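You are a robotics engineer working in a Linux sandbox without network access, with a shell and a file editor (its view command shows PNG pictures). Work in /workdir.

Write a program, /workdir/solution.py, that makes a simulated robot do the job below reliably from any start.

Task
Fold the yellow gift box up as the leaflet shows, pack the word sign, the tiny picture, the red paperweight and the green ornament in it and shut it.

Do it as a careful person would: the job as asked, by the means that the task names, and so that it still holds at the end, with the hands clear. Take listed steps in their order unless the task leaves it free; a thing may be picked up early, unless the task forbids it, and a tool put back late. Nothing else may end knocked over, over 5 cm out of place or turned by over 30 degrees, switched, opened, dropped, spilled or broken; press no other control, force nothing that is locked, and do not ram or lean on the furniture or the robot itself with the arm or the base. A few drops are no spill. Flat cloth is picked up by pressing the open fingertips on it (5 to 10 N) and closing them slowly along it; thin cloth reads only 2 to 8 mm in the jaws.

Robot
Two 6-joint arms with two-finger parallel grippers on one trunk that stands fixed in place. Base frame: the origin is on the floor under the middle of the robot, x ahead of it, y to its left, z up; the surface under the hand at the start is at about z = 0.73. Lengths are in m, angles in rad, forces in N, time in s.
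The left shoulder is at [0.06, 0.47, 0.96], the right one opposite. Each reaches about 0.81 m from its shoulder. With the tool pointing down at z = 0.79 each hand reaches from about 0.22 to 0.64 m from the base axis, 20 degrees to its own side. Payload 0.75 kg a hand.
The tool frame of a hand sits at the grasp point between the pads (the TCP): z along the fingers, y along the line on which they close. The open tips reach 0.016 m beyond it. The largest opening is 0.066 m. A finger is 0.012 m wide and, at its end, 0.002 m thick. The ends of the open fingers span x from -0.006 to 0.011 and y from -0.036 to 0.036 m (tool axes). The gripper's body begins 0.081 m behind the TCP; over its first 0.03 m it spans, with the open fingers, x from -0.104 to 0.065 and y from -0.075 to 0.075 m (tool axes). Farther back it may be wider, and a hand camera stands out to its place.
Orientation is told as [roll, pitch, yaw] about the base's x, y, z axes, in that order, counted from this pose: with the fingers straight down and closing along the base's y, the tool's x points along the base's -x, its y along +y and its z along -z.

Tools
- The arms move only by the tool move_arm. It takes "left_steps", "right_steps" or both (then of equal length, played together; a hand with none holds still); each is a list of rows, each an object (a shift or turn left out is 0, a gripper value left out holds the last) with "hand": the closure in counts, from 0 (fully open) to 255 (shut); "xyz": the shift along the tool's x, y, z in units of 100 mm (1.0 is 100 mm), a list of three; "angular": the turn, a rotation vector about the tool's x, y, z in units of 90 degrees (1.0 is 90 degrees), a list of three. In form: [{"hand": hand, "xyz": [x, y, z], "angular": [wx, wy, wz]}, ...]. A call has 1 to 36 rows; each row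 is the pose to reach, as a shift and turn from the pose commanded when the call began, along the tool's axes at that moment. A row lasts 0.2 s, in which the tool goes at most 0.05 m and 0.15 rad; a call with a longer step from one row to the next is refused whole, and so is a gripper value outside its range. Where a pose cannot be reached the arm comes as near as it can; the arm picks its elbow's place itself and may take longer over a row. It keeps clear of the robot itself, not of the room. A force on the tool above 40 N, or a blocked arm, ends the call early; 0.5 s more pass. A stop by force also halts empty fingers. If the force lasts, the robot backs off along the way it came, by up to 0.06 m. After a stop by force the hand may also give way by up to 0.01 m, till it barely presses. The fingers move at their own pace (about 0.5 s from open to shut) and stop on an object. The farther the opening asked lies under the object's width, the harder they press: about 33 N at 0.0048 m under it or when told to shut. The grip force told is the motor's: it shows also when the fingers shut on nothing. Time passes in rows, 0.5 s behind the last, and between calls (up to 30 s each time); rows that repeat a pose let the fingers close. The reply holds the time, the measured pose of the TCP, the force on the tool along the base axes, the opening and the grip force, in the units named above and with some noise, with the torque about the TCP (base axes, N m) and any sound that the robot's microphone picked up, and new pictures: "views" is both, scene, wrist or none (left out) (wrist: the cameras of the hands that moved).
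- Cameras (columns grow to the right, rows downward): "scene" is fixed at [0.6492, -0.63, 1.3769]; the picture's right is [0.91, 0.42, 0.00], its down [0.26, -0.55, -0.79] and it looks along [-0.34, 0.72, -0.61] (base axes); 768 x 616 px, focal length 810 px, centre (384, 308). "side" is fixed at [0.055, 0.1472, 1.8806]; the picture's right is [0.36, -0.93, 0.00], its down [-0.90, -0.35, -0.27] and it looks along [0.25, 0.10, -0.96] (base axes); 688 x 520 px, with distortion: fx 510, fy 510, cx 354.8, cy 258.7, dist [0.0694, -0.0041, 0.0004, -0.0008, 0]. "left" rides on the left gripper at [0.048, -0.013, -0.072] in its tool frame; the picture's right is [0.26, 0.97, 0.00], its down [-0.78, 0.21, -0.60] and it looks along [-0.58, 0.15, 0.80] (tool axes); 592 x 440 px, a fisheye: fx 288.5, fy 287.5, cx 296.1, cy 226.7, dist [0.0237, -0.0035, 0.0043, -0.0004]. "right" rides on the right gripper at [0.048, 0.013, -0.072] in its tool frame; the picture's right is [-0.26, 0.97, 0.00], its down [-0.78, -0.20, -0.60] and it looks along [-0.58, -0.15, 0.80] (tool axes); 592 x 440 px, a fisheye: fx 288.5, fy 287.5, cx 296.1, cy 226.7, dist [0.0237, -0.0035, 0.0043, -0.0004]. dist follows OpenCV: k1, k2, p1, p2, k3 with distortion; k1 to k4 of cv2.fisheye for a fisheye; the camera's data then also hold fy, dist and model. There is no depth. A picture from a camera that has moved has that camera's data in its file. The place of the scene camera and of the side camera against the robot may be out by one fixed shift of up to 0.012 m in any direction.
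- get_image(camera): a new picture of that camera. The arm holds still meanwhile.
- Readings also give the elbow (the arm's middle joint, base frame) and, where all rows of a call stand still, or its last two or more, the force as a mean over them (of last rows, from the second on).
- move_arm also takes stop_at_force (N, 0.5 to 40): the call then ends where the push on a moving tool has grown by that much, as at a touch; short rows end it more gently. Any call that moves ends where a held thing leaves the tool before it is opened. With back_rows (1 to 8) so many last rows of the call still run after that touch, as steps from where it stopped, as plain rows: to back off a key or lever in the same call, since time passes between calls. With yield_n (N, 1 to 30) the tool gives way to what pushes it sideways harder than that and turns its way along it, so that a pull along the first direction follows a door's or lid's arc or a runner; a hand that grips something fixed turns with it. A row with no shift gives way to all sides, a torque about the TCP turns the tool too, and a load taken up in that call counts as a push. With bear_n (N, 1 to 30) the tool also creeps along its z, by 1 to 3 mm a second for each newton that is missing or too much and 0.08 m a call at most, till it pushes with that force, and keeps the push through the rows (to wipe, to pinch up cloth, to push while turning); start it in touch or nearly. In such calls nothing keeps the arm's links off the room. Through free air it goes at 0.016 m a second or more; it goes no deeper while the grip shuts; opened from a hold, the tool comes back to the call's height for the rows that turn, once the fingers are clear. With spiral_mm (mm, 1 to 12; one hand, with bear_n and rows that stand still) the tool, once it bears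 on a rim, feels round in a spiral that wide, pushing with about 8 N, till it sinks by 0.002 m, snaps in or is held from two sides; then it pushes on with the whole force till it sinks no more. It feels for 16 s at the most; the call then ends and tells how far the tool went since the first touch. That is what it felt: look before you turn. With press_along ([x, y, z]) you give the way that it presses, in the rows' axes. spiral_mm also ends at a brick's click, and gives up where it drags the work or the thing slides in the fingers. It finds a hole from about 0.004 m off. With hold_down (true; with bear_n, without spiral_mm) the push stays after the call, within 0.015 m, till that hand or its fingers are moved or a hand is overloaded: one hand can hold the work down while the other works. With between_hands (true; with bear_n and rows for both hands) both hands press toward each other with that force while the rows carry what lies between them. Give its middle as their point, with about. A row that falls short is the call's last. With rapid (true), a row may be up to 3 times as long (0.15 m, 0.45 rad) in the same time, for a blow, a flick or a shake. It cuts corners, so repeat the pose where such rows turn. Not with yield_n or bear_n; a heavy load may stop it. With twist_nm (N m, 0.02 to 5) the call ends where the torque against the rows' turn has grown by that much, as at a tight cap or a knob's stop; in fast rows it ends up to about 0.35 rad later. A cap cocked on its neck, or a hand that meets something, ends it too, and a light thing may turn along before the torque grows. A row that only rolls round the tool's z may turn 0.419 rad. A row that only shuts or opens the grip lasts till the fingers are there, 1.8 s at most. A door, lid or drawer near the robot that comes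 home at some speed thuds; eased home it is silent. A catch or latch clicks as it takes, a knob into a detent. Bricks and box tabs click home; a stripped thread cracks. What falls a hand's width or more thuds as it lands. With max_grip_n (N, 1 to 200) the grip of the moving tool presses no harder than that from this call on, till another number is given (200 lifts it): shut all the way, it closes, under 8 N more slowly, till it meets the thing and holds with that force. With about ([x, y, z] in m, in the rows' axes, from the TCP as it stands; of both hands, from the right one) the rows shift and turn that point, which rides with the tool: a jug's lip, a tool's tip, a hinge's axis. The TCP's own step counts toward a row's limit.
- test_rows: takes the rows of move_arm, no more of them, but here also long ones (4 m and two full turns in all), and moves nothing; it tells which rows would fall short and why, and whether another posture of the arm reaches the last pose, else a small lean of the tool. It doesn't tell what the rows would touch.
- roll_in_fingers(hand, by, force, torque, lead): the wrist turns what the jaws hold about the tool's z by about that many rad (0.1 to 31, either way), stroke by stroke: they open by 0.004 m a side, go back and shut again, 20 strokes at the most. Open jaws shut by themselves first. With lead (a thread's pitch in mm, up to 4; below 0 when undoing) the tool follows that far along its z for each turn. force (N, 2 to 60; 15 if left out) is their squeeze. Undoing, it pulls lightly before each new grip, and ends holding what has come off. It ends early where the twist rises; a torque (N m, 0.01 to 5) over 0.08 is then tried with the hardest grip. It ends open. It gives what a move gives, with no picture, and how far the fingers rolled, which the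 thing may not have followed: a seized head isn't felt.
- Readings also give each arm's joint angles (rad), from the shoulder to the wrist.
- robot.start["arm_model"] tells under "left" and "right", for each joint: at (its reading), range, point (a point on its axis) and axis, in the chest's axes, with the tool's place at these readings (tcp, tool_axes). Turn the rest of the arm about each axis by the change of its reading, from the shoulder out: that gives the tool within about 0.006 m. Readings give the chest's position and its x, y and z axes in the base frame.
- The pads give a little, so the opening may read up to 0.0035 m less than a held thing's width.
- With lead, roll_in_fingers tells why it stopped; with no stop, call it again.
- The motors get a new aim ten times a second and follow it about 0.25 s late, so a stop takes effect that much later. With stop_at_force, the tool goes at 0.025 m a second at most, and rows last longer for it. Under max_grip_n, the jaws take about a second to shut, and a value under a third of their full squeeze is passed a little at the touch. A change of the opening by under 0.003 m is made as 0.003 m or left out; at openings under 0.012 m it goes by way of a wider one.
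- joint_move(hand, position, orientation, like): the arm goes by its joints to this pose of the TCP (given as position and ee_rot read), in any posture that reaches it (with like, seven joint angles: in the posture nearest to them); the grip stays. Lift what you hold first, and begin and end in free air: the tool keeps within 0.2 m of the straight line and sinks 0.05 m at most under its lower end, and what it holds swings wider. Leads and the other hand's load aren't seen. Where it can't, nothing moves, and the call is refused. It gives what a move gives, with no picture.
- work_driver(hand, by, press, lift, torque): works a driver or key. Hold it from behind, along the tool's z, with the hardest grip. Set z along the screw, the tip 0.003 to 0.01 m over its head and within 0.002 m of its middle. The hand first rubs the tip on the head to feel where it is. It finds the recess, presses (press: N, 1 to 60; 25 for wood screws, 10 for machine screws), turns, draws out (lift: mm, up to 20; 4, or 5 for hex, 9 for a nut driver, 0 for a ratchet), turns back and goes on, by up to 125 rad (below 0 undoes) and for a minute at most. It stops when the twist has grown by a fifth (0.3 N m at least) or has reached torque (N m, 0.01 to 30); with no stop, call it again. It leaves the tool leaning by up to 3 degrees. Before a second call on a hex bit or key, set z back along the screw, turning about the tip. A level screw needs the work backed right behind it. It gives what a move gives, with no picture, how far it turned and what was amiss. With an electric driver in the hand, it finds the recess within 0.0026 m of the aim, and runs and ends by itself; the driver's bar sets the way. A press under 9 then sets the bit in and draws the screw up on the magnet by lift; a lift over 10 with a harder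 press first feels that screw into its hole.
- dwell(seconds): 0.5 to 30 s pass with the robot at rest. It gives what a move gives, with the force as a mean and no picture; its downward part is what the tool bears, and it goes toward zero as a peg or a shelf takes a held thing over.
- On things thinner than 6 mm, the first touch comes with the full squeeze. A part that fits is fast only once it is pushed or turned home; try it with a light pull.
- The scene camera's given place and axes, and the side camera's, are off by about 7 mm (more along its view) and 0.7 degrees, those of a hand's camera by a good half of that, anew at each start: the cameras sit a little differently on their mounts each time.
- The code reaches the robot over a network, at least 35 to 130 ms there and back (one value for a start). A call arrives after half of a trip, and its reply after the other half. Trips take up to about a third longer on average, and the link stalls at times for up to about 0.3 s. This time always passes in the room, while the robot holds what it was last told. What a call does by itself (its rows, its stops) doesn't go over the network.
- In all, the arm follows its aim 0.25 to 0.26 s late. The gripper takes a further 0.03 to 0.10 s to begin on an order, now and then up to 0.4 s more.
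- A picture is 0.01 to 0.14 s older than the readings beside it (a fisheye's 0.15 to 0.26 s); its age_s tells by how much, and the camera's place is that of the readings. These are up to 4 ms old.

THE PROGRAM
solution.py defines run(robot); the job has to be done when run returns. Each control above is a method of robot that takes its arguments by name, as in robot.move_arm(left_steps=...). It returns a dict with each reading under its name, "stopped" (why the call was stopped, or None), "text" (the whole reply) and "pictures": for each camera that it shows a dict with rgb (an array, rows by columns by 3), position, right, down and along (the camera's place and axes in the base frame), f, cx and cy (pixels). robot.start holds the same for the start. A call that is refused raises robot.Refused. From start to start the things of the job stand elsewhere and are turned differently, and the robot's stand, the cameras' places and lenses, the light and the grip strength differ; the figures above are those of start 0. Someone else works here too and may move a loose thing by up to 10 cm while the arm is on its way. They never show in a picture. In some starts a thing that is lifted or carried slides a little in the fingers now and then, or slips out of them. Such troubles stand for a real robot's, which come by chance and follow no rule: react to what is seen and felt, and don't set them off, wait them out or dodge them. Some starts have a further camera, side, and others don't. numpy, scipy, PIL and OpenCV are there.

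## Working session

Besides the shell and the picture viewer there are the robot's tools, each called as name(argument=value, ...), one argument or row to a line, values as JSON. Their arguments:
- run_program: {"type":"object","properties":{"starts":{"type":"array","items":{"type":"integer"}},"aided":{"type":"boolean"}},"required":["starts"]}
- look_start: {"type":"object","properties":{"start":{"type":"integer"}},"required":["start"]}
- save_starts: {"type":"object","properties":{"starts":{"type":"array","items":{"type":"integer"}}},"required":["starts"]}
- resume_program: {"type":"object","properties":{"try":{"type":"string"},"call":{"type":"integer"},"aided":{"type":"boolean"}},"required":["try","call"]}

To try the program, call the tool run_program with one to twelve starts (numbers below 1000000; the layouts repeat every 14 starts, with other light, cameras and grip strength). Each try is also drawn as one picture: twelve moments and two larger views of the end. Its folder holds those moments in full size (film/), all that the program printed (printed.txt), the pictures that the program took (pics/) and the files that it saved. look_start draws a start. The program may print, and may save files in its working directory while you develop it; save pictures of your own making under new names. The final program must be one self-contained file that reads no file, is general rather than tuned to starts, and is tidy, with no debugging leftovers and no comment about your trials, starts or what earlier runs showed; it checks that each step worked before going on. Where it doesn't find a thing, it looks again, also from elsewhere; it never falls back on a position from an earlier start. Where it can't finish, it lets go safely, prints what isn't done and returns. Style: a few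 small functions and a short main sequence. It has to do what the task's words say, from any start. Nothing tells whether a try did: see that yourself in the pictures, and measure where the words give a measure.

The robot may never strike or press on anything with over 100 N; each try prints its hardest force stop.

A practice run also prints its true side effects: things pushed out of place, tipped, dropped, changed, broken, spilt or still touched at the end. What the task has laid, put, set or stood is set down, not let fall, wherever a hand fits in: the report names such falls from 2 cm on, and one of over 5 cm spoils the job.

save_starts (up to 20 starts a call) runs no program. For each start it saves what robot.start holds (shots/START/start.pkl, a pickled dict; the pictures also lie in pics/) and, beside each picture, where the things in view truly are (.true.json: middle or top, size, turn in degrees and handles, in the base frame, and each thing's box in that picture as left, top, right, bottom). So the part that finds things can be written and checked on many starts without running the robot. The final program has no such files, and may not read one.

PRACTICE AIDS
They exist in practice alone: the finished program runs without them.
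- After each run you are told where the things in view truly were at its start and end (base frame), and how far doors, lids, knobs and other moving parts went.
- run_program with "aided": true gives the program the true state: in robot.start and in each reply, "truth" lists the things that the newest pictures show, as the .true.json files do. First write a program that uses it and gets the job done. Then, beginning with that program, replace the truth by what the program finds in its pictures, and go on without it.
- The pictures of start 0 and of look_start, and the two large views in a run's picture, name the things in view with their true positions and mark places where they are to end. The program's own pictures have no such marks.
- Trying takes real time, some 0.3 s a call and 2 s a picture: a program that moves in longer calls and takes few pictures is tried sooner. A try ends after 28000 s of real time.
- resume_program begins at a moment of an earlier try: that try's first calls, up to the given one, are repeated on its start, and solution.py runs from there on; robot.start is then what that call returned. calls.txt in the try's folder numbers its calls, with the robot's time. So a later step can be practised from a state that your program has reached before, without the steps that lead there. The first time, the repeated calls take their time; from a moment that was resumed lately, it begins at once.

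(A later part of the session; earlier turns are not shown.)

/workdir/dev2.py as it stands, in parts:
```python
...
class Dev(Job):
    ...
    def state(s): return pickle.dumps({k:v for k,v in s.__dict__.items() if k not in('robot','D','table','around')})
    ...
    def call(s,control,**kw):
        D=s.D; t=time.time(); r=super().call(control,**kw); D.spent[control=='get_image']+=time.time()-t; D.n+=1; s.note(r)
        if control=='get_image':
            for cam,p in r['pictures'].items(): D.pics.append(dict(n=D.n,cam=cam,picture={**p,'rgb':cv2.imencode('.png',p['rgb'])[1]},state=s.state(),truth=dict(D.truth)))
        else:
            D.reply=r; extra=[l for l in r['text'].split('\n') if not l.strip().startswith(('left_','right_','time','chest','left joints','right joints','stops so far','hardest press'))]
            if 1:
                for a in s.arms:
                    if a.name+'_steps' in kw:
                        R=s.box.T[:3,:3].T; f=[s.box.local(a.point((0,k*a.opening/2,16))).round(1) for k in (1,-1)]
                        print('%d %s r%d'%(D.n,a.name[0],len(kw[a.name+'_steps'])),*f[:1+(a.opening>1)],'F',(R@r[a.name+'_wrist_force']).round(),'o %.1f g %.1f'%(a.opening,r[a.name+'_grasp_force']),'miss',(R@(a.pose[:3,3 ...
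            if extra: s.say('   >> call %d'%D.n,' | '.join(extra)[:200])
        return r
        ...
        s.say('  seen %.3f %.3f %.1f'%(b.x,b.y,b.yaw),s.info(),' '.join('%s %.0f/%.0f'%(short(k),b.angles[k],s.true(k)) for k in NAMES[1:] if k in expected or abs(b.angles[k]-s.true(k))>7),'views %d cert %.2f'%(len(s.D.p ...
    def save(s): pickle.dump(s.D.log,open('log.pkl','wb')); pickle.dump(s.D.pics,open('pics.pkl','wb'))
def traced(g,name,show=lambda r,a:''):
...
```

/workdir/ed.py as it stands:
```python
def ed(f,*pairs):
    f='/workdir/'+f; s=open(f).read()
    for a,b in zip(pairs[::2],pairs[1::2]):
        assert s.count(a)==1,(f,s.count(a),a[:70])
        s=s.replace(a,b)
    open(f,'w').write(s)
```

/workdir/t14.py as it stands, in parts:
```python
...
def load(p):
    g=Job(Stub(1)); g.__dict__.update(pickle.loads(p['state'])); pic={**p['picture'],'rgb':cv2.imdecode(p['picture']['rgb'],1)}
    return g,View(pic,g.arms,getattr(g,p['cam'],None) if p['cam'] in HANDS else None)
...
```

```bash
cd /workdir; python3 - <<'E'
from ed import ed
ed('dev2.py', "for cam,p in r['pictures'].items(): D.pics.append(dict(n=D.n,cam=cam,picture={**p,'rgb':cv2.imencode('.png',p['rgb'])[1]},state=s.state(),truth=dict(D.truth)))",
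"""for cam,p in r['pictures'].items():
                with open('pics.stream','ab') as f: pickle.dump(dict(n=D.n,cam=cam,picture={**p,'rgb':cv2.imencode('.png',p['rgb'])[1]},state=s.state(),truth=dict(D.truth)),f)
                D.pics.append(0)""",
"pickle.dump(s.D.pics,open('pics.pkl','wb'))",
"""f=open('pics.stream','ab+'); f.seek(0); pickle.dump([pickle.load(f) for _ in s.D.pics],open('pics.pkl','wb')); os.remove('pics.stream')""")
E
python3 -c "import dev2"; for d in runs/0[0-6]*; do rm -rf $d/pics.pkl.tmp; done
```

```text
(no output)
```

run_program(
  starts=[0,1,2,3,4,6,7,8,9,10,11,13],
  aided=true,
)

```text
start 0: the program ran to its end; ended at 2460 s after 786 calls; force stops 0; side effects: gift box roll is still touched; picture: runs/090_start0/film.png
truly, at the start (base frame, m): yellow gift box middle [0.325, 0.118, 0.731], turned -18.0 degrees; word sign middle [0.516, -0.037, 0.75], turned -32.0 degrees; yellow gift box inside top [0.326, 0.119, 0.733], turned -18.0 degrees; tiny picture middle [0.594, -0.103, 0.748], turned -46.0 degrees; red paperweight middle [0.451, -0.113, 0.751], turned -24.0 degrees; green ornament middle [0.526, -0.171, 0.75], turned -58.0 degrees; yellow gift box back wall middle [0.353, 0.204, 0.731], turned to -0.0 degrees (shut 90.0, open 0.0); yellow gift box right side middle [0.425, 0.085, 0.731], turned to 0.0 degrees (shut 90.0, open 0.0); yellow gift box inner wall middle [0.284, -0.012, 0.731], turned to 0.0 degrees (shut 90.0, open 0.0); yellow gift box front wall middle [0.297, 0.032, 0.731], turned to -0.0 degrees (shut 90.0, open 0.0); yellow gift box left side middle [0.225, 0.15, 0.731], turned to 0.0 degrees (shut 90.0, open 0.0); yellow gift box right front ear middle [0.397, -0.002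, 0.731], turned to 0.0 degrees (shut 90.0, open 0.0); yellow gift box wall top middle [0.29, 0.01, 0.731], turned to -0.0 degrees (shut 90.0, open 0.0); yellow gift box right back ear middle [0.452, 0.171, 0.731], turned to 0.0 degrees (shut 90.0, open 0.0); yellow gift box left back ear middle [0.253, 0.235, 0.731], turned to 0.0 degrees (shut 90.0, open 0.0); yellow gift box left front ear middle [0.197, 0.063, 0.731], turned to 0.0 degrees (shut 90.0, open 0.0)
truly, at the end (base frame, m): yellow gift box middle [0.258, 0.198, 0.731], turned -56.0 degrees; word sign middle [0.299, 0.066, 0.741], turned 133.0 degrees; yellow gift box inside top [0.259, 0.198, 0.733], turned -56.0 degrees; tiny picture middle [0.336, 0.116, 0.756], turned 128.0 degrees; red paperweight middle [0.51, -0.11, 0.751], turned -25.0 degrees; green ornament middle [0.526, -0.171, 0.75], turned -58.0 degrees; yellow gift box right side middle [0.306, 0.128, 0.751], turned to 91.8 degrees (shut 90.0, open 0.0); yellow gift box right front ear middle [0.237, 0.109, 0.75], turned to 89.5 degrees (shut 90.0, open 0.0); yellow gift box right back ear middle [0.349, 0.184, 0.75], turned to 90.8 degrees (shut 90.0, open 0.0); yellow gift box wall top middle [0.202, 0.159, 0.771], turned to 77.1 degrees (shut 90.0, open 0.0); yellow gift box inner wall middle [0.205, 0.161, 0.753], turned to 101.6 degrees (shut 90.0, open 0.0); yellow gift box front wall middle [0.2, 0.157, 0.751], turned to 89.4 degrees (shut 90.0, open 0.0); yellow gift box right lid wing middle [0.443, 0.23, 0.771], turned to 102.7 degrees (shut 90.0, open 0.0); yellow gift box left lid wing middle [0.353, 0.36, 0.771], turned to 92.7 degrees (shut 90.0, open 0.0); yellow gift box back wall middle [0.332, 0.248, 0.735], turned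 to 10.4 degrees (shut 90.0, open 0.0); yellow gift box left back ear middle [0.279, 0.289, 0.752], turned to 85.6 degrees (shut 90.0, open 0.0)
truly, parts that move: yellow gift box back wall turns from 90 (shut) to 0 (open) degrees: -0 at the start, -0.5 to 47.3 on the way, 10.4 at the end; yellow gift box right side turns from 90 (shut) to 0 (open) degrees: 0 at the start, 0 to 158.7 on the way, 91.8 at the end; yellow gift box inner wall turns from 90 (shut) to 0 (open) degrees: 0 at the start, 0 to 109.1 on the way, 101.6 at the end; yellow gift box front wall turns from 90 (shut) to 0 (open) degrees: -0 at the start, -0.6 to 91.6 on the way, 89.4 at the end; yellow gift box left side turns from 90 (shut) to 0 (open) degrees: 0 at the start, -0.1 to 154.8 on the way, 88.1 at the end; yellow gift box right front ear turns from 90 (shut) to 0 (open) degrees: 0 at the start, -73.1 to 153.3 on the way, 89.5 at the end; yellow gift box wall top turns from 90 (shut) to 0 (open) degrees: -0 at the start, -0 to 93.3 on the way, 77.1 at the end; yellow gift box right back ear turns from 90 (shut) to 0 (open) degrees: 0 at the start, -73 to 154 on the way, 90.8 at the end
FAILED Trouble('the tiny picture is not in the box')

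start 1: the program ran to its end; ended at 770 s after 277 calls; force stops 0; side effects: none; picture: runs/090_start1/film.png
truly, at the start (base frame, m): yellow gift box middle [0.292, 0.093, 0.731], turned -47.0 degrees; word sign middle [0.559, -0.056, 0.75], turned -60.0 degrees; yellow gift box inside top [0.293, 0.094, 0.733], turned -47.0 degrees; tiny picture middle [0.596, -0.151, 0.748], turned -74.0 degrees; red paperweight middle [0.466, -0.092, 0.751], turned -52.0 degrees; green ornament middle [0.504, -0.179, 0.75], turned -86.0 degrees; yellow gift box back wall middle [0.358, 0.154, 0.731], turned to -0.0 degrees (shut 90.0, open 0.0); yellow gift box right back ear middle [0.429, 0.076, 0.731], turned to 0.0 degrees (shut 90.0, open 0.0); yellow gift box right side middle [0.363, 0.015, 0.731], turned to 0.0 degrees (shut 90.0, open 0.0); yellow gift box left back ear middle [0.287, 0.231, 0.731], turned to 0.0 degrees (shut 90.0, open 0.0); yellow gift box lid middle [0.421, 0.211, 0.731], turned to -0.0 degrees (shut 90.0, open 0.0); yellow gift box left side middle [0.221, 0.17, 0.731], turned to 0.0 degrees (shut 90.0, open 0.0); yellow gift box right front ear middle [0.296, -0.046, 0.731], turned to 0.0 degrees (shut 90.0, open 0.0); yellow gift box front wall middle [0.225, 0.032, 0.731], turned to -0.0 degrees (shut 90.0, open 0.0); yellow gift box right lid wing middle [0.488, 0.143, 0.731], turned to 0.0 degrees (shut 90.0, open 0.0); yellow gift box left lid wing middle [0.358, 0.283, 0.731], turned to 0.0 degrees (shut 90.0, open 0.0)
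truly, at the end (base frame, m): yellow gift box middle [0.292, 0.099, 0.732], turned -47.0 degrees; word sign middle [0.559, -0.056, 0.75], turned -60.0 degrees; yellow gift box inside top [0.293, 0.1, 0.733], turned -47.0 degrees; tiny picture middle [0.596, -0.151, 0.748], turned -74.0 degrees; red paperweight middle [0.466, -0.092, 0.751], turned -52.0 degrees; green ornament middle [0.504, -0.179, 0.75], turned -86.0 degrees; yellow gift box left back ear middle [0.287, 0.236, 0.732], turned to 0.1 degrees (shut 90.0, open 0.0); yellow gift box left lid wing middle [0.358, 0.289, 0.732], turned to -0.0 degrees (shut 90.0, open 0.0); yellow gift box left side middle [0.221, 0.176, 0.732], turned to 1.1 degrees (shut 90.0, open 0.0); yellow gift box lid middle [0.421, 0.218, 0.732], turned to 0.0 degrees (shut 90.0, open 0.0); yellow gift box back wall middle [0.359, 0.16, 0.732], turned to 0.0 degrees (shut 90.0, open 0.0); yellow gift box lid flap middle [0.48, 0.272, 0.732], turned to -0.0 degrees (shut 90.0, open 0.0); yellow gift box left front ear middle [0.154, 0.114, 0.732], turned to -0.1 degrees (shut 90.0, open 0.0); yellow gift box right lid wing middle [0.488, 0.149, 0.732], turned to 0.8 degrees (shut 90.0, open 0.0); yellow gift box right back ear middle [0.429, 0.082, 0.732], turned to 1.1 degrees (shut 90.0, open 0.0); yellow gift box front wall middle [0.226, 0.038, 0.732], turned to 0.2 degrees (shut 90.0, open 0.0)
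truly, parts that move: yellow gift box back wall turns from 90 (shut) to 0 (open) degrees: -0 at the start, -0 to 0.1 on the way, 0 at the end; yellow gift box right back ear turns from 90 (shut) to 0 (open) degrees: 0 at the start, 0 to 1.1 on the way, 1.1 at the end; yellow gift box right side turns from 90 (shut) to 0 (open) degrees: 0 at the start, 0 to 0.1 on the way, -0 at the end; yellow gift box left back ear turns from 90 (shut) to 0 (open) degrees: 0 at the start, 0 to 0.2 on the way, 0.1 at the end; yellow gift box lid turns from 90 (shut) to 0 (open) degrees: -0 at the start, -0 to 0.3 on the way, 0 at the end; yellow gift box left side turns from 90 (shut) to 0 (open) degrees: 0 at the start, 0 to 1.2 on the way, 1.1 at the end; yellow gift box right front ear turns from 90 (shut) to 0 (open) degrees: 0 at the start, 0 to 0.2 on the way, 0.2 at the end; yellow gift box front wall turns from 90 (shut) to 0 (open) degrees: -0 at the start, -0 to 0.2 on the way, 0.2 at the end
FAILED Trouble('the crease of the right side is not folded')

start 2: the program did not end by itself; ended at 108 s after 35 calls; force stops 0; side effects: gift box right side is still touched; picture: runs/090_start2/film.png
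truly, at the start (base frame, m): yellow gift box middle [0.311, 0.103, 0.731], turned -35.0 degrees; word sign middle [0.566, -0.016, 0.75], turned -58.0 degrees; yellow gift box inside top [0.312, 0.104, 0.733], turned -35.0 degrees; tiny picture middle [0.607, -0.11, 0.748], turned -72.0 degrees; red paperweight middle [0.474, -0.056, 0.751], turned -50.0 degrees; green ornament middle [0.516, -0.141, 0.75], turned -84.0 degrees; yellow gift box back wall middle [0.363, 0.177, 0.731], turned to -0.0 degrees (shut 90.0, open 0.0); yellow gift box lid middle [0.412, 0.246, 0.731], turned to 0.0 degrees (shut 90.0, open 0.0); yellow gift box right back ear middle [0.448, 0.116, 0.731], turned to 0.0 degrees (shut 90.0, open 0.0); yellow gift box right lid wing middle [0.491, 0.193, 0.731], turned to 0.0 degrees (shut 90.0, open 0.0); yellow gift box left back ear middle [0.277, 0.237, 0.731], turned to 0.0 degrees (shut 90.0, open 0.0); yellow gift box right side middle [0.397, 0.042, 0.731], turned to 0.0 degrees (shut 90.0, open 0.0); yellow gift box left lid wing middle [0.335, 0.303, 0.731], turned to 0.0 degrees (shut 90.0, open 0.0); yellow gift box left side middle [0.225, 0.164, 0.731], turned to 0.0 degrees (shut 90.0, open 0.0); yellow gift box lid flap middle [0.459, 0.312, 0.731], turned to 0.0 degrees (shut 90.0, open 0.0); yellow gift box right front ear middle [0.344, -0.032, 0.731], turned to 0.0 degrees (shut 90.0, open 0.0)
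truly, at the end (base frame, m): yellow gift box middle [0.311, 0.104, 0.732], turned -35.0 degrees; word sign middle [0.566, -0.016, 0.75], turned -58.0 degrees; yellow gift box inside top [0.312, 0.105, 0.733], turned -35.0 degrees; tiny picture middle [0.607, -0.11, 0.748], turned -72.0 degrees; red paperweight middle [0.474, -0.056, 0.751], turned -50.0 degrees; green ornament middle [0.516, -0.141, 0.75], turned -84.0 degrees; yellow gift box right side middle [0.398, 0.044, 0.731], turned to -0.1 degrees (shut 90.0, open 0.0); yellow gift box right front ear middle [0.345, -0.031, 0.732], turned to 0.1 degrees (shut 90.0, open 0.0); yellow gift box left lid wing middle [0.335, 0.304, 0.732], turned to -0.0 degrees (shut 90.0, open 0.0); yellow gift box front wall middle [0.26, 0.03, 0.732], turned to 0.0 degrees (shut 90.0, open 0.0); yellow gift box wall top middle [0.246, 0.011, 0.732], turned to -0.0 degrees (shut 90.0, open 0.0); yellow gift box left back ear middle [0.277, 0.238, 0.732], turned to 0.0 degrees (shut 90.0, open 0.0); yellow gift box right back ear middle [0.449, 0.117, 0.732], turned to 0.0 degrees (shut 90.0, open 0.0); yellow gift box inner wall middle [0.234, -0.007, 0.732], turned to -0.0 degrees (shut 90.0, open 0.0); yellow gift box lid middle [0.412, 0.248, 0.732], turned to 0.0 degrees (shut 90.0, open 0.0); yellow gift box lid flap middle [0.458, 0.314, 0.732], turned to -0.0 degrees (shut 90.0, open 0.0)
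truly, parts that move: yellow gift box back wall turns from 90 (shut) to 0 (open) degrees: -0 at the start, -0 to -0 on the way, -0 at the end; yellow gift box lid turns from 90 (shut) to 0 (open) degrees: 0 at the start, 0 to 0 on the way, 0 at the end; yellow gift box right back ear turns from 90 (shut) to 0 (open) degrees: 0 at the start, 0 to 0 on the way, 0 at the end; yellow gift box right lid wing turns from 90 (shut) to 0 (open) degrees: 0 at the start, 0 to 0 on the way, 0 at the end; yellow gift box left back ear turns from 90 (shut) to 0 (open) degrees: 0 at the start, 0 to 0 on the way, 0 at the end; yellow gift box right side turns from 90 (shut) to 0 (open) degrees: 0 at the start, -0.1 to 0 on the way, -0.1 at the end; yellow gift box left lid wing turns from 90 (shut) to 0 (open) degrees: 0 at the start, 0 to 0 on the way, -0 at the end; yellow gift box left side turns from 90 (shut) to 0 (open) degrees: 0 at the start, 0 to 0 on the way, -0 at the end

start 3: the program ran to its end; ended at 2736 s after 909 calls; force stops 0; side effects: none; picture: runs/090_start3/film.png
truly, at the start (base frame, m): yellow gift box middle [0.287, 0.104, 0.731], turned -31.0 degrees; word sign middle [0.517, -0.06, 0.75], turned -41.0 degrees; yellow gift box inside top [0.288, 0.105, 0.733], turned -31.0 degrees; tiny picture middle [0.584, -0.138, 0.748], turned -55.0 degrees; red paperweight middle [0.441, -0.125, 0.751], turned -33.0 degrees; green ornament middle [0.506, -0.194, 0.75], turned -67.0 degrees; gift board middle [0.508, -0.123, 0.734], turned -47.0 degrees; yellow gift box right front ear middle [0.331, -0.028, 0.731], turned to 0.0 degrees (shut 90.0, open 0.0); yellow gift box back wall middle [0.333, 0.182, 0.731], turned to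 -0.0 degrees (shut 90.0, open 0.0); yellow gift box right back ear middle [0.423, 0.128, 0.731], turned to 0.0 degrees (shut 90.0, open 0.0); yellow gift box lid middle [0.376, 0.255, 0.731], turned to 0.0 degrees (shut 90.0, open 0.0); yellow gift box left back ear middle [0.242, 0.234, 0.731], turned to 0.0 degrees (shut 90.0, open 0.0); yellow gift box right side middle [0.378, 0.05, 0.731], turned to 0.0 degrees (shut 90.0, open 0.0); yellow gift box left side middle [0.196, 0.157, 0.731], turned to 0.0 degrees (shut 90.0, open 0.0); yellow gift box right lid wing middle [0.46, 0.208, 0.731], turned to 0.0 degrees (shut 90.0, open 0.0); yellow gift box front wall middle [0.241, 0.026, 0.731], turned to -0.0 degrees (shut 90.0, open 0.0)
truly, at the end (base frame, m): yellow gift box middle [0.314, 0.063, 0.731], turned -43.0 degrees; word sign middle [0.281, 0.057, 0.744], turned 135.0 degrees; yellow gift box inside top [0.315, 0.065, 0.733], turned -43.0 degrees; tiny picture middle [0.314, 0.105, 0.742], turned -44.0 degrees; red paperweight middle [0.333, 0.017, 0.745], turned 44.0 degrees; green ornament middle [0.362, 0.059, 0.744], turned 153.0 degrees; yellow gift box left back ear middle [0.314, 0.156, 0.751], turned to 89.8 degrees (shut 90.0, open 0.0); yellow gift box left lid wing middle [0.26, 0.122, 0.753], turned to 96.5 degrees (shut 90.0, open 0.0); yellow gift box left side middle [0.252, 0.122, 0.751], turned to 89.7 degrees (shut 90.0, open 0.0); yellow gift box back wall middle [0.363, 0.115, 0.751], turned to 87.1 degrees (shut 90.0, open 0.0); yellow gift box lid middle [0.319, 0.069, 0.767], turned to 95.8 degrees (shut 90.0, open 0.0); yellow gift box right back ear middle [0.406, 0.069, 0.751], turned to 89.3 degrees (shut 90.0, open 0.0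); yellow gift box left front ear middle [0.223, 0.057, 0.751], turned to 89.5 degrees (shut 90.0, open 0.0); yellow gift box wall top middle [0.268, 0.014, 0.771], turned to 77.2 degrees (shut 90.0, open 0.0); yellow gift box right front ear middle [0.312, -0.028, 0.751], turned to 89.5 degrees (shut 90.0, open 0.0); yellow gift box lid flap middle [0.273, 0.02, 0.749], turned to 83.7 degrees (shut 90.0, open 0.0)
truly, parts that move: yellow gift box right front ear turns from 90 (shut) to 0 (open) degrees: 0 at the start, -71.7 to 163.8 on the way, 89.5 at the end; yellow gift box back wall turns from 90 (shut) to 0 (open) degrees: -0 at the start, -0.4 to 90.7 on the way, 87.1 at the end; yellow gift box right back ear turns from 90 (shut) to 0 (open) degrees: 0 at the start, -71.7 to 152.4 on the way, 89.3 at the end; yellow gift box lid turns from 90 (shut) to 0 (open) degrees: 0 at the start, -0.2 to 95.8 on the way, 95.8 at the end; yellow gift box left back ear turns from 90 (shut) to 0 (open) degrees: 0 at the start, -72 to 164.4 on the way, 89.8 at the end; yellow gift box right side turns from 90 (shut) to 0 (open) degrees: 0 at the start, -0.1 to 158.3 on the way, 89.7 at the end; yellow gift box left side turns from 90 (shut) to 0 (open) degrees: 0 at the start, -0.3 to 158.4 on the way, 89.7 at the end; yellow gift box right lid wing turns from 90 (shut) to 0 (open) degrees: 0 at the start, 0 to 172 on the way, 102.7 at the end

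start 4: the program ran to its end; ended at 2759 s after 926 calls; force stops 0; side effects: none; picture: runs/090_start4/film.png
truly, at the start (base frame, m): yellow gift box middle [0.311, 0.161, 0.731], turned -33.0 degrees; word sign middle [0.598, -0.034, 0.75], turned -64.0 degrees; yellow gift box inside top [0.312, 0.163, 0.733], turned -33.0 degrees; tiny picture middle [0.629, -0.131, 0.748], turned -78.0 degrees; red paperweight middle [0.503, -0.064, 0.751], turned -56.0 degrees; green ornament middle [0.536, -0.153, 0.75], turned -90.0 degrees; yellow gift box right side middle [0.399, 0.104, 0.731], turned to 0.0 degrees (shut 90.0, open 0.0); yellow gift box right back ear middle [0.448, 0.179, 0.731], turned to 0.0 degrees (shut 90.0, open 0.0); yellow gift box back wall middle [0.361, 0.237, 0.731], turned to -0.0 degrees (shut 90.0, open 0.0); yellow gift box right front ear middle [0.349, 0.027, 0.731], turned to 0.0 degrees (shut 90.0, open 0.0); yellow gift box front wall middle [0.262, 0.086, 0.731], turned to -0.0 degrees (shut 90.0, open 0.0); yellow gift box right lid wing middle [0.488, 0.258, 0.731], turned to 0.0 degrees (shut 90.0, open 0.0); yellow gift box lid middle [0.407, 0.308, 0.731], turned to 0.0 degrees (shut 90.0, open 0.0); yellow gift box wall top middle [0.249, 0.067, 0.731], turned to -0.0 degrees (shut 90.0, open 0.0); yellow gift box left side middle [0.223, 0.219, 0.731], turned to 0.0 degrees (shut 90.0, open 0.0); yellow gift box left back ear middle [0.273, 0.294, 0.731], turned to 0.0 degrees (shut 90.0, open 0.0)
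truly, at the end (base frame, m): yellow gift box middle [0.317, 0.072, 0.731], turned -43.0 degrees; word sign middle [0.289, 0.069, 0.744], turned -43.0 degrees; yellow gift box inside top [0.318, 0.073, 0.733], turned -43.0 degrees; tiny picture middle [0.317, 0.111, 0.742], turned -45.0 degrees; red paperweight middle [0.339, 0.027, 0.745], turned 136.0 degrees; green ornament middle [0.364, 0.069, 0.744], turned -72.0 degrees; yellow gift box left back ear middle [0.316, 0.164, 0.751], turned to 89.4 degrees (shut 90.0, open 0.0); yellow gift box left lid wing middle [0.262, 0.13, 0.753], turned to 93.7 degrees (shut 90.0, open 0.0); yellow gift box left side middle [0.254, 0.13, 0.751], turned to 89.7 degrees (shut 90.0, open 0.0); yellow gift box back wall middle [0.365, 0.125, 0.751], turned to 87.0 degrees (shut 90.0, open 0.0); yellow gift box lid middle [0.322, 0.077, 0.767], turned to 95.9 degrees (shut 90.0, open 0.0); yellow gift box right back ear middle [0.409, 0.079, 0.751], turned to 89.3 degrees (shut 90.0, open 0.0); yellow gift box left front ear middle [0.226, 0.064, 0.751], turned to 89.5 degrees (shut 90.0, open 0.0); yellow gift box wall top middle [0.271, 0.022, 0.771], turned to 78.1 degrees (shut 90.0, open 0.0); yellow gift box lid flap middle [0.277, 0.029, 0.749], turned to 83.6 degrees (shut 90.0, open 0.0); yellow gift box inner wall middle [0.273, 0.025, 0.753], turned to 100.6 degrees (shut 90.0, open 0.0)
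truly, parts that move: yellow gift box right side turns from 90 (shut) to 0 (open) degrees: 0 at the start, -0.1 to 157.7 on the way, 89.6 at the end; yellow gift box right back ear turns from 90 (shut) to 0 (open) degrees: 0 at the start, -69.8 to 149.3 on the way, 89.3 at the end; yellow gift box back wall turns from 90 (shut) to 0 (open) degrees: -0 at the start, -0.5 to 90.6 on the way, 87 at the end; yellow gift box right front ear turns from 90 (shut) to 0 (open) degrees: 0 at the start, -69.8 to 157.7 on the way, 89.5 at the end; yellow gift box front wall turns from 90 (shut) to 0 (open) degrees: -0 at the start, -0.1 to 93 on the way, 89.4 at the end; yellow gift box right lid wing turns from 90 (shut) to 0 (open) degrees: 0 at the start, 0 to 160.9 on the way, 95.1 at the end; yellow gift box lid turns from 90 (shut) to 0 (open) degrees: 0 at the start, -0.1 to 95.9 on the way, 95.9 at the end; yellow gift box wall top turns from 90 (shut) to 0 (open) degrees: -0 at the start, -0.2 to 93.3 on the way, 78.1 at the end

start 6: the program ran to its end; ended at 2684 s after 878 calls; force stops 0; side effects: none; picture: runs/090_start6/film.png
truly, at the start (base frame, m): yellow gift box middle [0.335, 0.173, 0.731], turned -9.0 degrees; word sign middle [0.516, -0.043, 0.75], turned -36.0 degrees; yellow gift box inside top [0.335, 0.175, 0.733], turned -9.0 degrees; tiny picture middle [0.588, -0.115, 0.748], turned -50.0 degrees; red paperweight middle [0.445, -0.113, 0.751], turned -28.0 degrees; green ornament middle [0.515, -0.177, 0.75], turned -62.0 degrees; yellow gift box right side middle [0.439, 0.157, 0.731], turned to 0.0 degrees (shut 90.0, open 0.0); yellow gift box back wall middle [0.349, 0.263, 0.731], turned to -0.0 degrees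 (shut 90.0, open 0.0); yellow gift box right back ear middle [0.452, 0.246, 0.731], turned to 0.0 degrees (shut 90.0, open 0.0); yellow gift box front wall middle [0.321, 0.084, 0.731], turned to -0.0 degrees (shut 90.0, open 0.0); yellow gift box right front ear middle [0.425, 0.067, 0.731], turned to 0.0 degrees (shut 90.0, open 0.0); yellow gift box wall top middle [0.318, 0.061, 0.731], turned to -0.0 degrees (shut 90.0, open 0.0); yellow gift box left side middle [0.231, 0.189, 0.731], turned to 0.0 degrees (shut 90.0, open 0.0); yellow gift box inner wall middle [0.314, 0.039, 0.731], turned to 0.0 degrees (shut 90.0, open 0.0); yellow gift box left back ear middle [0.245, 0.278, 0.731], turned to 0.0 degrees (shut 90.0, open 0.0); yellow gift box lid middle [0.362, 0.347, 0.731], turned to 0.0 degrees (shut 90.0, open 0.0)
truly, at the end (base frame, m): yellow gift box middle [0.31, 0.069, 0.731], turned -43.0 degrees; word sign middle [0.286, 0.065, 0.744], turned 138.0 degrees; yellow gift box inside top [0.311, 0.07, 0.733], turned -43.0 degrees; tiny picture middle [0.307, 0.103, 0.742], turned -42.0 degrees; red paperweight middle [0.337, 0.025, 0.745], turned 47.0 degrees; green ornament middle [0.36, 0.062, 0.744], turned 6.0 degrees; yellow gift box left back ear middle [0.309, 0.161, 0.751], turned to 91.0 degrees (shut 90.0, open 0.0); yellow gift box left lid wing middle [0.254, 0.128, 0.753], turned to 90.3 degrees (shut 90.0, open 0.0); yellow gift box left side middle [0.247, 0.128, 0.751], turned to 89.6 degrees (shut 90.0, open 0.0); yellow gift box back wall middle [0.359, 0.121, 0.751], turned to 87.9 degrees (shut 90.0, open 0.0); yellow gift box lid middle [0.314, 0.074, 0.767], turned to 94.9 degrees (shut 90.0, open 0.0); yellow gift box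 left front ear middle [0.219, 0.062, 0.751], turned to 89.5 degrees (shut 90.0, open 0.0); yellow gift box right back ear middle [0.402, 0.074, 0.751], turned to 89.3 degrees (shut 90.0, open 0.0); yellow gift box wall top middle [0.263, 0.02, 0.771], turned to 74.7 degrees (shut 90.0, open 0.0); yellow gift box inner wall middle [0.266, 0.023, 0.753], turned to 103.9 degrees (shut 90.0, open 0.0); yellow gift box lid flap middle [0.269, 0.026, 0.749], turned to 84.8 degrees (shut 90.0, open 0.0)
truly, parts that move: yellow gift box right side turns from 90 (shut) to 0 (open) degrees: 0 at the start, -0.1 to 159.2 on the way, 89.5 at the end; yellow gift box back wall turns from 90 (shut) to 0 (open) degrees: -0 at the start, -0.5 to 90.7 on the way, 87.9 at the end; yellow gift box right back ear turns from 90 (shut) to 0 (open) degrees: 0 at the start, -74.7 to 153.7 on the way, 89.3 at the end; yellow gift box front wall turns from 90 (shut) to 0 (open) degrees: -0 at the start, -0 to 93 on the way, 89.5 at the end; yellow gift box right front ear turns from 90 (shut) to 0 (open) degrees: 0 at the start, -74.7 to 168.1 on the way, 89.5 at the end; yellow gift box wall top turns from 90 (shut) to 0 (open) degrees: -0 at the start, -0 to 89.5 on the way, 74.7 at the end; yellow gift box left side turns from 90 (shut) to 0 (open) degrees: 0 at the start, -0.1 to 156.5 on the way, 89.6 at the end; yellow gift box inner wall turns from 90 (shut) to 0 (open) degrees: 0 at the start, 0 to 110.4 on the way, 103.9 at the end

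start 7: the program ran to its end; ended at 1472 s after 403 calls; force stops 1, the hardest at 41 N; side effects: none; picture: runs/090_start7/film.png
truly, at the start (base frame, m): yellow gift box middle [0.352, 0.197, 0.731], turned -55.0 degrees; word sign middle [0.506, -0.021, 0.75], turned -32.0 degrees; yellow gift box inside top [0.353, 0.198, 0.733], turned -55.0 degrees; tiny picture middle [0.583, -0.088, 0.748], turned -46.0 degrees; red paperweight middle [0.44, -0.096, 0.751], turned -24.0 degrees; green ornament middle [0.515, -0.155, 0.75], turned -58.0 degrees; yellow gift box back wall middle [0.426, 0.248, 0.731], turned to -0.0 degrees (shut 90.0, open 0.0); yellow gift box right side middle [0.412, 0.111, 0.731], turned to 0.0 degrees (shut 90.0, open 0.0); yellow gift box front wall middle [0.278, 0.146, 0.731], turned to -0.0 degrees (shut 90.0, open 0.0); yellow gift box right back ear middle [0.485, 0.162, 0.731], turned to 0.0 degrees (shut 90.0, open 0.0); yellow gift box wall top middle [0.259, 0.133, 0.731], turned to -0.0 degrees (shut 90.0, open 0.0); yellow gift box left side middle [0.292, 0.284, 0.731], turned to 0.0 degrees (shut 90.0, open 0.0); yellow gift box right front ear middle [0.336, 0.059, 0.731], turned to 0.0 degrees (shut 90.0, open 0.0); yellow gift box left back ear middle [0.366, 0.334, 0.731], turned to 0.0 degrees (shut 90.0, open 0.0); yellow gift box inner wall middle [0.24, 0.12, 0.731], turned to 0.0 degrees (shut 90.0, open 0.0); yellow gift box lid middle [0.496, 0.297, 0.731], turned to 0.0 degrees (shut 90.0, open 0.0)
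truly, at the end (base frame, m): yellow gift box middle [0.356, 0.138, 0.732], turned -28.0 degrees; word sign middle [0.506, -0.021, 0.75], turned -32.0 degrees; yellow gift box inside top [0.357, 0.139, 0.733], turned -28.0 degrees; tiny picture middle [0.583, -0.088, 0.748], turned -46.0 degrees; red paperweight middle [0.44, -0.096, 0.751], turned -24.0 degrees; green ornament middle [0.515, -0.155, 0.75], turned -58.0 degrees; yellow gift box left back ear middle [0.328, 0.227, 0.754], turned to 94.4 degrees (shut 90.0, open 0.0); yellow gift box left side middle [0.278, 0.179, 0.751], turned to 81.1 degrees (shut 90.0, open 0.0); yellow gift box left lid wing middle [0.356, 0.34, 0.732], turned to 1.0 degrees (shut 90.0, open 0.0); yellow gift box back wall middle [0.399, 0.217, 0.732], turned to 0.0 degrees (shut 90.0, open 0.0); yellow gift box lid middle [0.439, 0.293, 0.732], turned to -0.0 degrees (shut 90.0, open 0.0); yellow gift box right back ear middle [0.444, 0.166, 0.752], turned to 93.7 degrees (shut 90.0, open 0.0); yellow gift box left front ear middle [0.225, 0.11, 0.748], turned to -38.1 degrees (shut 90.0, open 0.0); yellow gift box lid flap middle [0.477, 0.364, 0.731], turned to 0.0 degrees (shut 90.0, open 0.0); yellow gift box right side middle [0.433, 0.097, 0.751], turned to 87.5 degrees (shut 90.0, open 0.0); yellow gift box right lid wing middle [0.524, 0.25, 0.732], turned to 1.0 degrees (shut 90.0, open 0.0)
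truly, parts that move: yellow gift box back wall turns from 90 (shut) to 0 (open) degrees: -0 at the start, -5.4 to 11.3 on the way, 0 at the end; yellow gift box right side turns from 90 (shut) to 0 (open) degrees: 0 at the start, -0.1 to 159.1 on the way, 87.5 at the end; yellow gift box front wall turns from 90 (shut) to 0 (open) degrees: -0 at the start, -0 to 2.2 on the way, 0.3 at the end; yellow gift box right back ear turns from 90 (shut) to 0 (open) degrees: 0 at the start, -74.2 to 157 on the way, 93.7 at the end; yellow gift box wall top turns from 90 (shut) to 0 (open) degrees: -0 at the start, -0 to 0.3 on the way, 0.2 at the end; yellow gift box left side turns from 90 (shut) to 0 (open) degrees: 0 at the start, -0.3 to 157.4 on the way, 81.1 at the end; yellow gift box right front ear turns from 90 (shut) to 0 (open) degrees: 0 at the start, -74.2 to 157.5 on the way, 89.2 at the end; yellow gift box left back ear turns from 90 (shut) to 0 (open) degrees: 0 at the start, -68.7 to 157.6 on the way, 94.4 at the end
left back ear: a hand was stopped by force
left front ear: there is no place where both hands reach the box
left front ear: there is no place where both hands reach the box
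left front ear: there is no place where both hands reach the box
left front ear: there is no place where both hands reach the box
left front ear: there is no place where both hands reach the box
left front ear: there is no place where both hands reach the box
left front ear: there is no place where both hands reach the box
FAILED Trouble('the crease of the left front ear is not folded')

start 8: the program ran to its end; ended at 2171 s after 689 calls; force stops 1, the hardest at 40 N; side effects: none; picture: runs/090_start8/film.png
truly, at the start (base frame, m): yellow gift box middle [0.382, 0.159, 0.731], turned -84.0 degrees; word sign middle [0.541, -0.05, 0.75], turned -53.0 degrees; yellow gift box inside top [0.384, 0.159, 0.733], turned -84.0 degrees; tiny picture middle [0.589, -0.14, 0.748], turned -67.0 degrees; red paperweight middle [0.453, -0.096, 0.751], turned -45.0 degrees; green ornament middle [0.501, -0.178, 0.75], turned -79.0 degrees; yellow gift box left side middle [0.371, 0.264, 0.731], turned to 0.0 degrees (shut 90.0, open 0.0); yellow gift box front wall middle [0.292, 0.149, 0.731], turned to -0.0 degrees (shut 90.0, open 0.0); yellow gift box left front ear middle [0.28, 0.254, 0.731], turned to 0.0 degrees (shut 90.0, open 0.0); yellow gift box wall top middle [0.27, 0.147, 0.731], turned to -0.0 degrees (shut 90.0, open 0.0); yellow gift box back wall middle [0.472, 0.169, 0.731], turned to -0.0 degrees (shut 90.0, open 0.0); yellow gift box left back ear middle [0.46, 0.273, 0.731], turned to 0.0 degrees (shut 90.0, open 0.0); yellow gift box inner wall middle [0.247, 0.145, 0.731], turned to 0.0 degrees (shut 90.0, open 0.0); yellow gift box right side middle [0.393, 0.055, 0.731], turned to 0.0 degrees (shut 90.0, open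 0.0); yellow gift box right front ear middle [0.302, 0.045, 0.731], turned to 0.0 degrees (shut 90.0, open 0.0); yellow gift box right back ear middle [0.482, 0.065, 0.731], turned to 0.0 degrees (shut 90.0, open 0.0)
truly, at the end (base frame, m): yellow gift box middle [0.3, 0.108, 0.731], turned -51.0 degrees; word sign middle [0.281, 0.077, 0.744], turned 137.0 degrees; yellow gift box inside top [0.301, 0.109, 0.733], turned -51.0 degrees; tiny picture middle [0.318, 0.119, 0.742], turned -42.0 degrees; red paperweight middle [0.337, 0.052, 0.75], turned 39.0 degrees; green ornament middle [0.501, -0.178, 0.75], turned -79.0 degrees; yellow gift box right side middle [0.354, 0.043, 0.751], turned to 92.0 degrees (shut 90.0, open 0.0); yellow gift box right front ear middle [0.286, 0.019, 0.75], turned to 89.5 degrees (shut 90.0, open 0.0); yellow gift box right back ear middle [0.392, 0.103, 0.75], turned to 88.6 degrees (shut 90.0, open 0.0); yellow gift box wall top middle [0.248, 0.066, 0.771], turned to 78.1 degrees (shut 90.0, open 0.0); yellow gift box inner wall middle [0.25, 0.068, 0.753], turned to 100.7 degrees (shut 90.0, open 0.0); yellow gift box front wall middle [0.245, 0.063, 0.751], turned to 89.4 degrees (shut 90.0, open 0.0); yellow gift box back wall middle [0.369, 0.166, 0.734], turned to 7.8 degrees (shut 90.0, open 0.0); yellow gift box left front ear middle [0.208, 0.113, 0.752], turned to 89.5 degrees (shut 90.0, open 0.0); yellow gift box left back ear middle [0.313, 0.202, 0.751], turned to 84.5 degrees (shut 90.0, open 0.0); yellow gift box left side middle [0.245, 0.175, 0.751], turned to 88.4 degrees (shut 90.0, open 0.0)
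truly, parts that move: yellow gift box left side turns from 90 (shut) to 0 (open) degrees: 0 at the start, 0 to 157.8 on the way, 88.4 at the end; yellow gift box front wall turns from 90 (shut) to 0 (open) degrees: -0 at the start, -0 to 92.8 on the way, 89.4 at the end; yellow gift box left front ear turns from 90 (shut) to 0 (open) degrees: 0 at the start, -70.3 to 159.5 on the way, 89.5 at the end; yellow gift box wall top turns from 90 (shut) to 0 (open) degrees: -0 at the start, -0 to 96 on the way, 78.1 at the end; yellow gift box back wall turns from 90 (shut) to 0 (open) degrees: -0 at the start, -0.5 to 46.9 on the way, 7.8 at the end; yellow gift box left back ear turns from 90 (shut) to 0 (open) degrees: 0 at the start, -70.2 to 142.2 on the way, 84.5 at the end; yellow gift box inner wall turns from 90 (shut) to 0 (open) degrees: 0 at the start, 0 to 111.6 on the way, 100.7 at the end; yellow gift box right side turns from 90 (shut) to 0 (open) degrees: 0 at the start, -0.1 to 154.3 on the way, 92 at the end
FAILED Trouble('a hand was stopped by force')

start 9: the program ran to its end; ended at 2314 s after 760 calls; force stops 1, the hardest at 40 N; side effects: gift box inner is still touched; picture: runs/090_start9/film.png
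truly, at the start (base frame, m): yellow gift box middle [0.392, 0.174, 0.731], turned -21.0 degrees; word sign middle [0.552, -0.026, 0.75], turned -42.0 degrees; yellow gift box inside top [0.393, 0.176, 0.733], turned -21.0 degrees; tiny picture middle [0.616, -0.106, 0.748], turned -56.0 degrees; red paperweight middle [0.474, -0.089, 0.751], turned -34.0 degrees; green ornament middle [0.537, -0.16, 0.75], turned -68.0 degrees; yellow gift box left front ear middle [0.262, 0.126, 0.731], turned to 0.0 degrees (shut 90.0, open 0.0); yellow gift box front wall middle [0.36, 0.09, 0.731], turned to -0.0 degrees (shut 90.0, open 0.0); yellow gift box left side middle [0.294, 0.212, 0.731], turned to 0.0 degrees (shut 90.0, open 0.0); yellow gift box wall top middle [0.352, 0.069, 0.731], turned to -0.0 degrees (shut 90.0, open 0.0); yellow gift box inner wall middle [0.344, 0.048, 0.731], turned to 0.0 degrees (shut 90.0, open 0.0); yellow gift box left back ear middle [0.326, 0.295, 0.731], turned to 0.0 degrees (shut 90.0, open 0.0); yellow gift box back wall middle [0.424, 0.259, 0.731], turned to -0.0 degrees (shut 90.0, open 0.0); yellow gift box right front ear middle [0.458, 0.052, 0.731], turned to 0.0 degrees (shut 90.0, open 0.0); yellow gift box right side middle [0.491, 0.137, 0.731], turned to 0.0 degrees (shut 90.0, open 0.0); gift board middle [0.541, -0.089, 0.734], turned -48.0 degrees
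truly, at the end (base frame, m): yellow gift box middle [0.254, 0.161, 0.731], turned -53.0 degrees; word sign middle [0.27, 0.102, 0.765], turned 132.0 degrees; yellow gift box inside top [0.255, 0.162, 0.733], turned -53.0 degrees; tiny picture middle [0.616, -0.106, 0.748], turned -56.0 degrees; red paperweight middle [0.474, -0.089, 0.751], turned -34.0 degrees; green ornament middle [0.537, -0.16, 0.75], turned -68.0 degrees; yellow gift box right side middle [0.306, 0.093, 0.751], turned to 89.2 degrees (shut 90.0, open 0.0); yellow gift box right front ear middle [0.238, 0.071, 0.751], turned to 89.4 degrees (shut 90.0, open 0.0); yellow gift box inner wall middle [0.195, 0.116, 0.77], turned to 71.1 degrees (shut 90.0, open 0.0); yellow gift box right back ear middle [0.346, 0.151, 0.751], turned to 90.0 degrees (shut 90.0, open 0.0); yellow gift box wall top middle [0.179, 0.104, 0.765], turned to 53.2 degrees (shut 90.0, open 0.0); yellow gift box front wall middle [0.188, 0.111, 0.747], turned to 51.5 degrees (shut 90.0, open 0.0); yellow gift box left front ear middle [0.163, 0.169, 0.751], turned to 89.3 degrees (shut 90.0, open 0.0); yellow gift box back wall middle [0.325, 0.216, 0.735], turned to 10.1 degrees (shut 90.0, open 0.0); yellow gift box left back ear middle [0.266, 0.251, 0.751], turned to 97.6 degrees (shut 90.0, open 0.0); yellow gift box left side middle [0.202, 0.229, 0.751], turned to 89.4 degrees (shut 90.0, open 0.0)
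truly, parts that move: yellow gift box left front ear turns from 90 (shut) to 0 (open) degrees: 0 at the start, -69.6 to 157.9 on the way, 89.3 at the end; yellow gift box front wall turns from 90 (shut) to 0 (open) degrees: -0 at the start, -3.7 to 91.7 on the way, 51.5 at the end; yellow gift box left side turns from 90 (shut) to 0 (open) degrees: 0 at the start, -0.1 to 157.6 on the way, 89.4 at the end; yellow gift box wall top turns from 90 (shut) to 0 (open) degrees: -0 at the start, -0 to 88.1 on the way, 53.2 at the end; yellow gift box inner wall turns from 90 (shut) to 0 (open) degrees: 0 at the start, 0 to 111.1 on the way, 71.1 at the end; yellow gift box left back ear turns from 90 (shut) to 0 (open) degrees: 0 at the start, -69.5 to 164.3 on the way, 97.6 at the end; yellow gift box back wall turns from 90 (shut) to 0 (open) degrees: -0 at the start, -0.5 to 47.1 on the way, 10.1 at the end; yellow gift box right front ear turns from 90 (shut) to 0 (open) degrees: 0 at the start, -73.1 to 167.7 on the way, 89.4 at the end
FAILED Trouble('a hand was stopped by force')

start 10: the program ran to its end; ended at 3146 s after 1045 calls; force stops 0; side effects: none; picture: runs/090_start10/film.png
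truly, at the start (base frame, m): yellow gift box middle [0.384, 0.079, 0.731], turned -34.0 degrees; word sign middle [0.606, -0.049, 0.75], turned -56.0 degrees; yellow gift box inside top [0.385, 0.08, 0.733], turned -34.0 degrees; tiny picture middle [0.65, -0.141, 0.748], turned -70.0 degrees; red paperweight middle [0.516, -0.092, 0.751], turned -48.0 degrees; green ornament middle [0.561, -0.176, 0.75], turned -82.0 degrees; yellow gift box left back ear middle [0.346, 0.211, 0.731], turned to 0.0 degrees (shut 90.0, open 0.0); yellow gift box back wall middle [0.434, 0.154, 0.731], turned to -0.0 degrees (shut 90.0, open 0.0); yellow gift box left side middle [0.296, 0.137, 0.731], turned to 0.0 degrees (shut 90.0, open 0.0); yellow gift box left lid wing middle [0.403, 0.28, 0.731], turned to 0.0 degrees (shut 90.0, open 0.0); yellow gift box lid middle [0.481, 0.225, 0.731], turned to 0.0 degrees (shut 90.0, open 0.0); yellow gift box right back ear middle [0.52, 0.095, 0.731], turned to 0.0 degrees (shut 90.0, open 0.0); yellow gift box left front ear middle [0.246, 0.061, 0.731], turned to 0.0 degrees (shut 90.0, open 0.0); yellow gift box front wall middle [0.334, 0.004, 0.731], turned to -0.0 degrees (shut 90.0, open 0.0); yellow gift box right side middle [0.471, 0.02, 0.731], turned to 0.0 degrees (shut 90.0, open 0.0); yellow gift box right lid wing middle [0.562, 0.174, 0.731], turned to 0.0 degrees (shut 90.0, open 0.0)
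truly, at the end (base frame, m): yellow gift box middle [0.276, 0.132, 0.731], turned -11.0 degrees; word sign middle [0.231, 0.119, 0.744], turned -11.0 degrees; yellow gift box inside top [0.276, 0.133, 0.733], turned -11.0 degrees; tiny picture middle [0.225, 0.172, 0.742], turned -11.0 degrees; red paperweight middle [0.291, 0.111, 0.745], turned 169.0 degrees; green ornament middle [0.274, 0.165, 0.744], turned 43.0 degrees; yellow gift box lid flap middle [0.299, 0.249, 0.895], turned to 56.9 degrees (shut 90.0, open 0.0); yellow gift box lid middle [0.299, 0.245, 0.82], turned to 37.2 degrees (shut 90.0, open 0.0); yellow gift box left lid wing middle [0.218, 0.247, 0.826], turned to 94.7 degrees (shut 90.0, open 0.0); yellow gift box right lid wing middle [0.372, 0.217, 0.826], turned to 102.9 degrees (shut 90.0, open 0.0); yellow gift box back wall middle [0.293, 0.216, 0.744], turned to 39.6 degrees (shut 90.0, open 0.0); yellow gift box left back ear middle [0.228, 0.211, 0.75], turned to 86.6 degrees (shut 90.0, open 0.0); yellow gift box right back ear middle [0.351, 0.186, 0.75], turned to 89.8 degrees (shut 90.0, open 0.0); yellow gift box left side middle [0.193, 0.148, 0.751], turned to 91.1 degrees (shut 90.0, open 0.0); yellow gift box right side middle [0.359, 0.115, 0.751], turned to 91.4 degrees (shut 90.0, open 0.0); yellow gift box inner wall middle [0.261, 0.057, 0.775], turned to 61.8 degrees (shut 90.0, open 0.0)
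truly, parts that move: yellow gift box left back ear turns from 90 (shut) to 0 (open) degrees: 0 at the start, -65.9 to 144.9 on the way, 86.6 at the end; yellow gift box back wall turns from 90 (shut) to 0 (open) degrees: -0 at the start, -0.7 to 90.6 on the way, 39.6 at the end; yellow gift box left side turns from 90 (shut) to 0 (open) degrees: 0 at the start, -0.2 to 156.5 on the way, 91.1 at the end; yellow gift box left lid wing turns from 90 (shut) to 0 (open) degrees: 0 at the start, 0 to 158.7 on the way, 94.7 at the end; yellow gift box lid turns from 90 (shut) to 0 (open) degrees: 0 at the start, -0.3 to 73.5 on the way, 37.2 at the end; yellow gift box right back ear turns from 90 (shut) to 0 (open) degrees: 0 at the start, -72.7 to 150.7 on the way, 89.8 at the end; yellow gift box left front ear turns from 90 (shut) to 0 (open) degrees: 0 at the start, -65.9 to 166.1 on the way, 96.3 at the end; yellow gift box front wall turns from 90 (shut) to 0 (open) degrees: -0 at the start, -3.8 to 92.3 on the way, 50.5 at the end
FAILED Trouble('the box is not to be made out')

start 11: the program ran to its end; ended at 683 s after 272 calls; force stops 0; side effects: none; picture: runs/090_start11/film.png
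truly, at the start (base frame, m): yellow gift box middle [0.377, 0.061, 0.731], turned -60.0 degrees; word sign middle [0.537, -0.069, 0.75], turned -48.0 degrees; yellow gift box inside top [0.378, 0.062, 0.733], turned -60.0 degrees; tiny picture middle [0.592, -0.154, 0.748], turned -62.0 degrees; red paperweight middle [0.453, -0.123, 0.751], turned -40.0 degrees; green ornament middle [0.508, -0.2, 0.75], turned -74.0 degrees; yellow gift box left front ear middle [0.245, 0.105, 0.731], turned to 0.0 degrees (shut 90.0, open 0.0); yellow gift box right front ear middle [0.351, -0.076, 0.731], turned to 0.0 degrees (shut 90.0, open 0.0); yellow gift box front wall middle [0.299, 0.015, 0.731], turned to -0.0 degrees (shut 90.0, open 0.0); yellow gift box wall top middle [0.279, 0.004, 0.731], turned to -0.0 degrees (shut 90.0, open 0.0); yellow gift box left side middle [0.323, 0.152, 0.731], turned to 0.0 degrees (shut 90.0, open 0.0); yellow gift box inner wall middle [0.26, -0.008, 0.731], turned to 0.0 degrees (shut 90.0, open 0.0); gift board middle [0.52, -0.13, 0.734], turned -54.0 degrees; yellow gift box right side middle [0.43, -0.03, 0.731], turned to 0.0 degrees (shut 90.0, open 0.0); yellow gift box left back ear middle [0.401, 0.197, 0.731], turned to 0.0 degrees (shut 90.0, open 0.0); yellow gift box back wall middle [0.454, 0.107, 0.731], turned to -0.0 degrees (shut 90.0, open 0.0)
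truly, at the end (base frame, m): yellow gift box middle [0.38, 0.071, 0.732], turned -60.0 degrees; word sign middle [0.537, -0.069, 0.75], turned -48.0 degrees; yellow gift box inside top [0.382, 0.071, 0.733], turned -60.0 degrees; tiny picture middle [0.592, -0.154, 0.748], turned -62.0 degrees; red paperweight middle [0.453, -0.123, 0.751], turned -40.0 degrees; green ornament middle [0.508, -0.2, 0.75], turned -74.0 degrees; yellow gift box left side middle [0.328, 0.162, 0.732], turned to 1.1 degrees (shut 90.0, open 0.0); yellow gift box left back ear middle [0.406, 0.206, 0.732], turned to 0.0 degrees (shut 90.0, open 0.0); yellow gift box left front ear middle [0.249, 0.116, 0.732], turned to -0.0 degrees (shut 90.0, open 0.0); yellow gift box left lid wing middle [0.487, 0.242, 0.732], turned to -0.0 degrees (shut 90.0, open 0.0); yellow gift box back wall middle [0.459, 0.116, 0.731], turned to -0.0 degrees (shut 90.0, open 0.0); yellow gift box right front ear middle [0.353, -0.066, 0.732], turned to 0.4 degrees (shut 90.0, open 0.0); yellow gift box front wall middle [0.302, 0.026, 0.732], turned to 0.8 degrees (shut 90.0, open 0.0); yellow gift box lid middle [0.533, 0.158, 0.732], turned to 0.2 degrees (shut 90.0, open 0.0); gift board middle [0.52, -0.13, 0.734], turned -54.0 degrees; yellow gift box wall top middle [0.282, 0.014, 0.732], turned to -0.0 degrees (shut 90.0, open 0.0)
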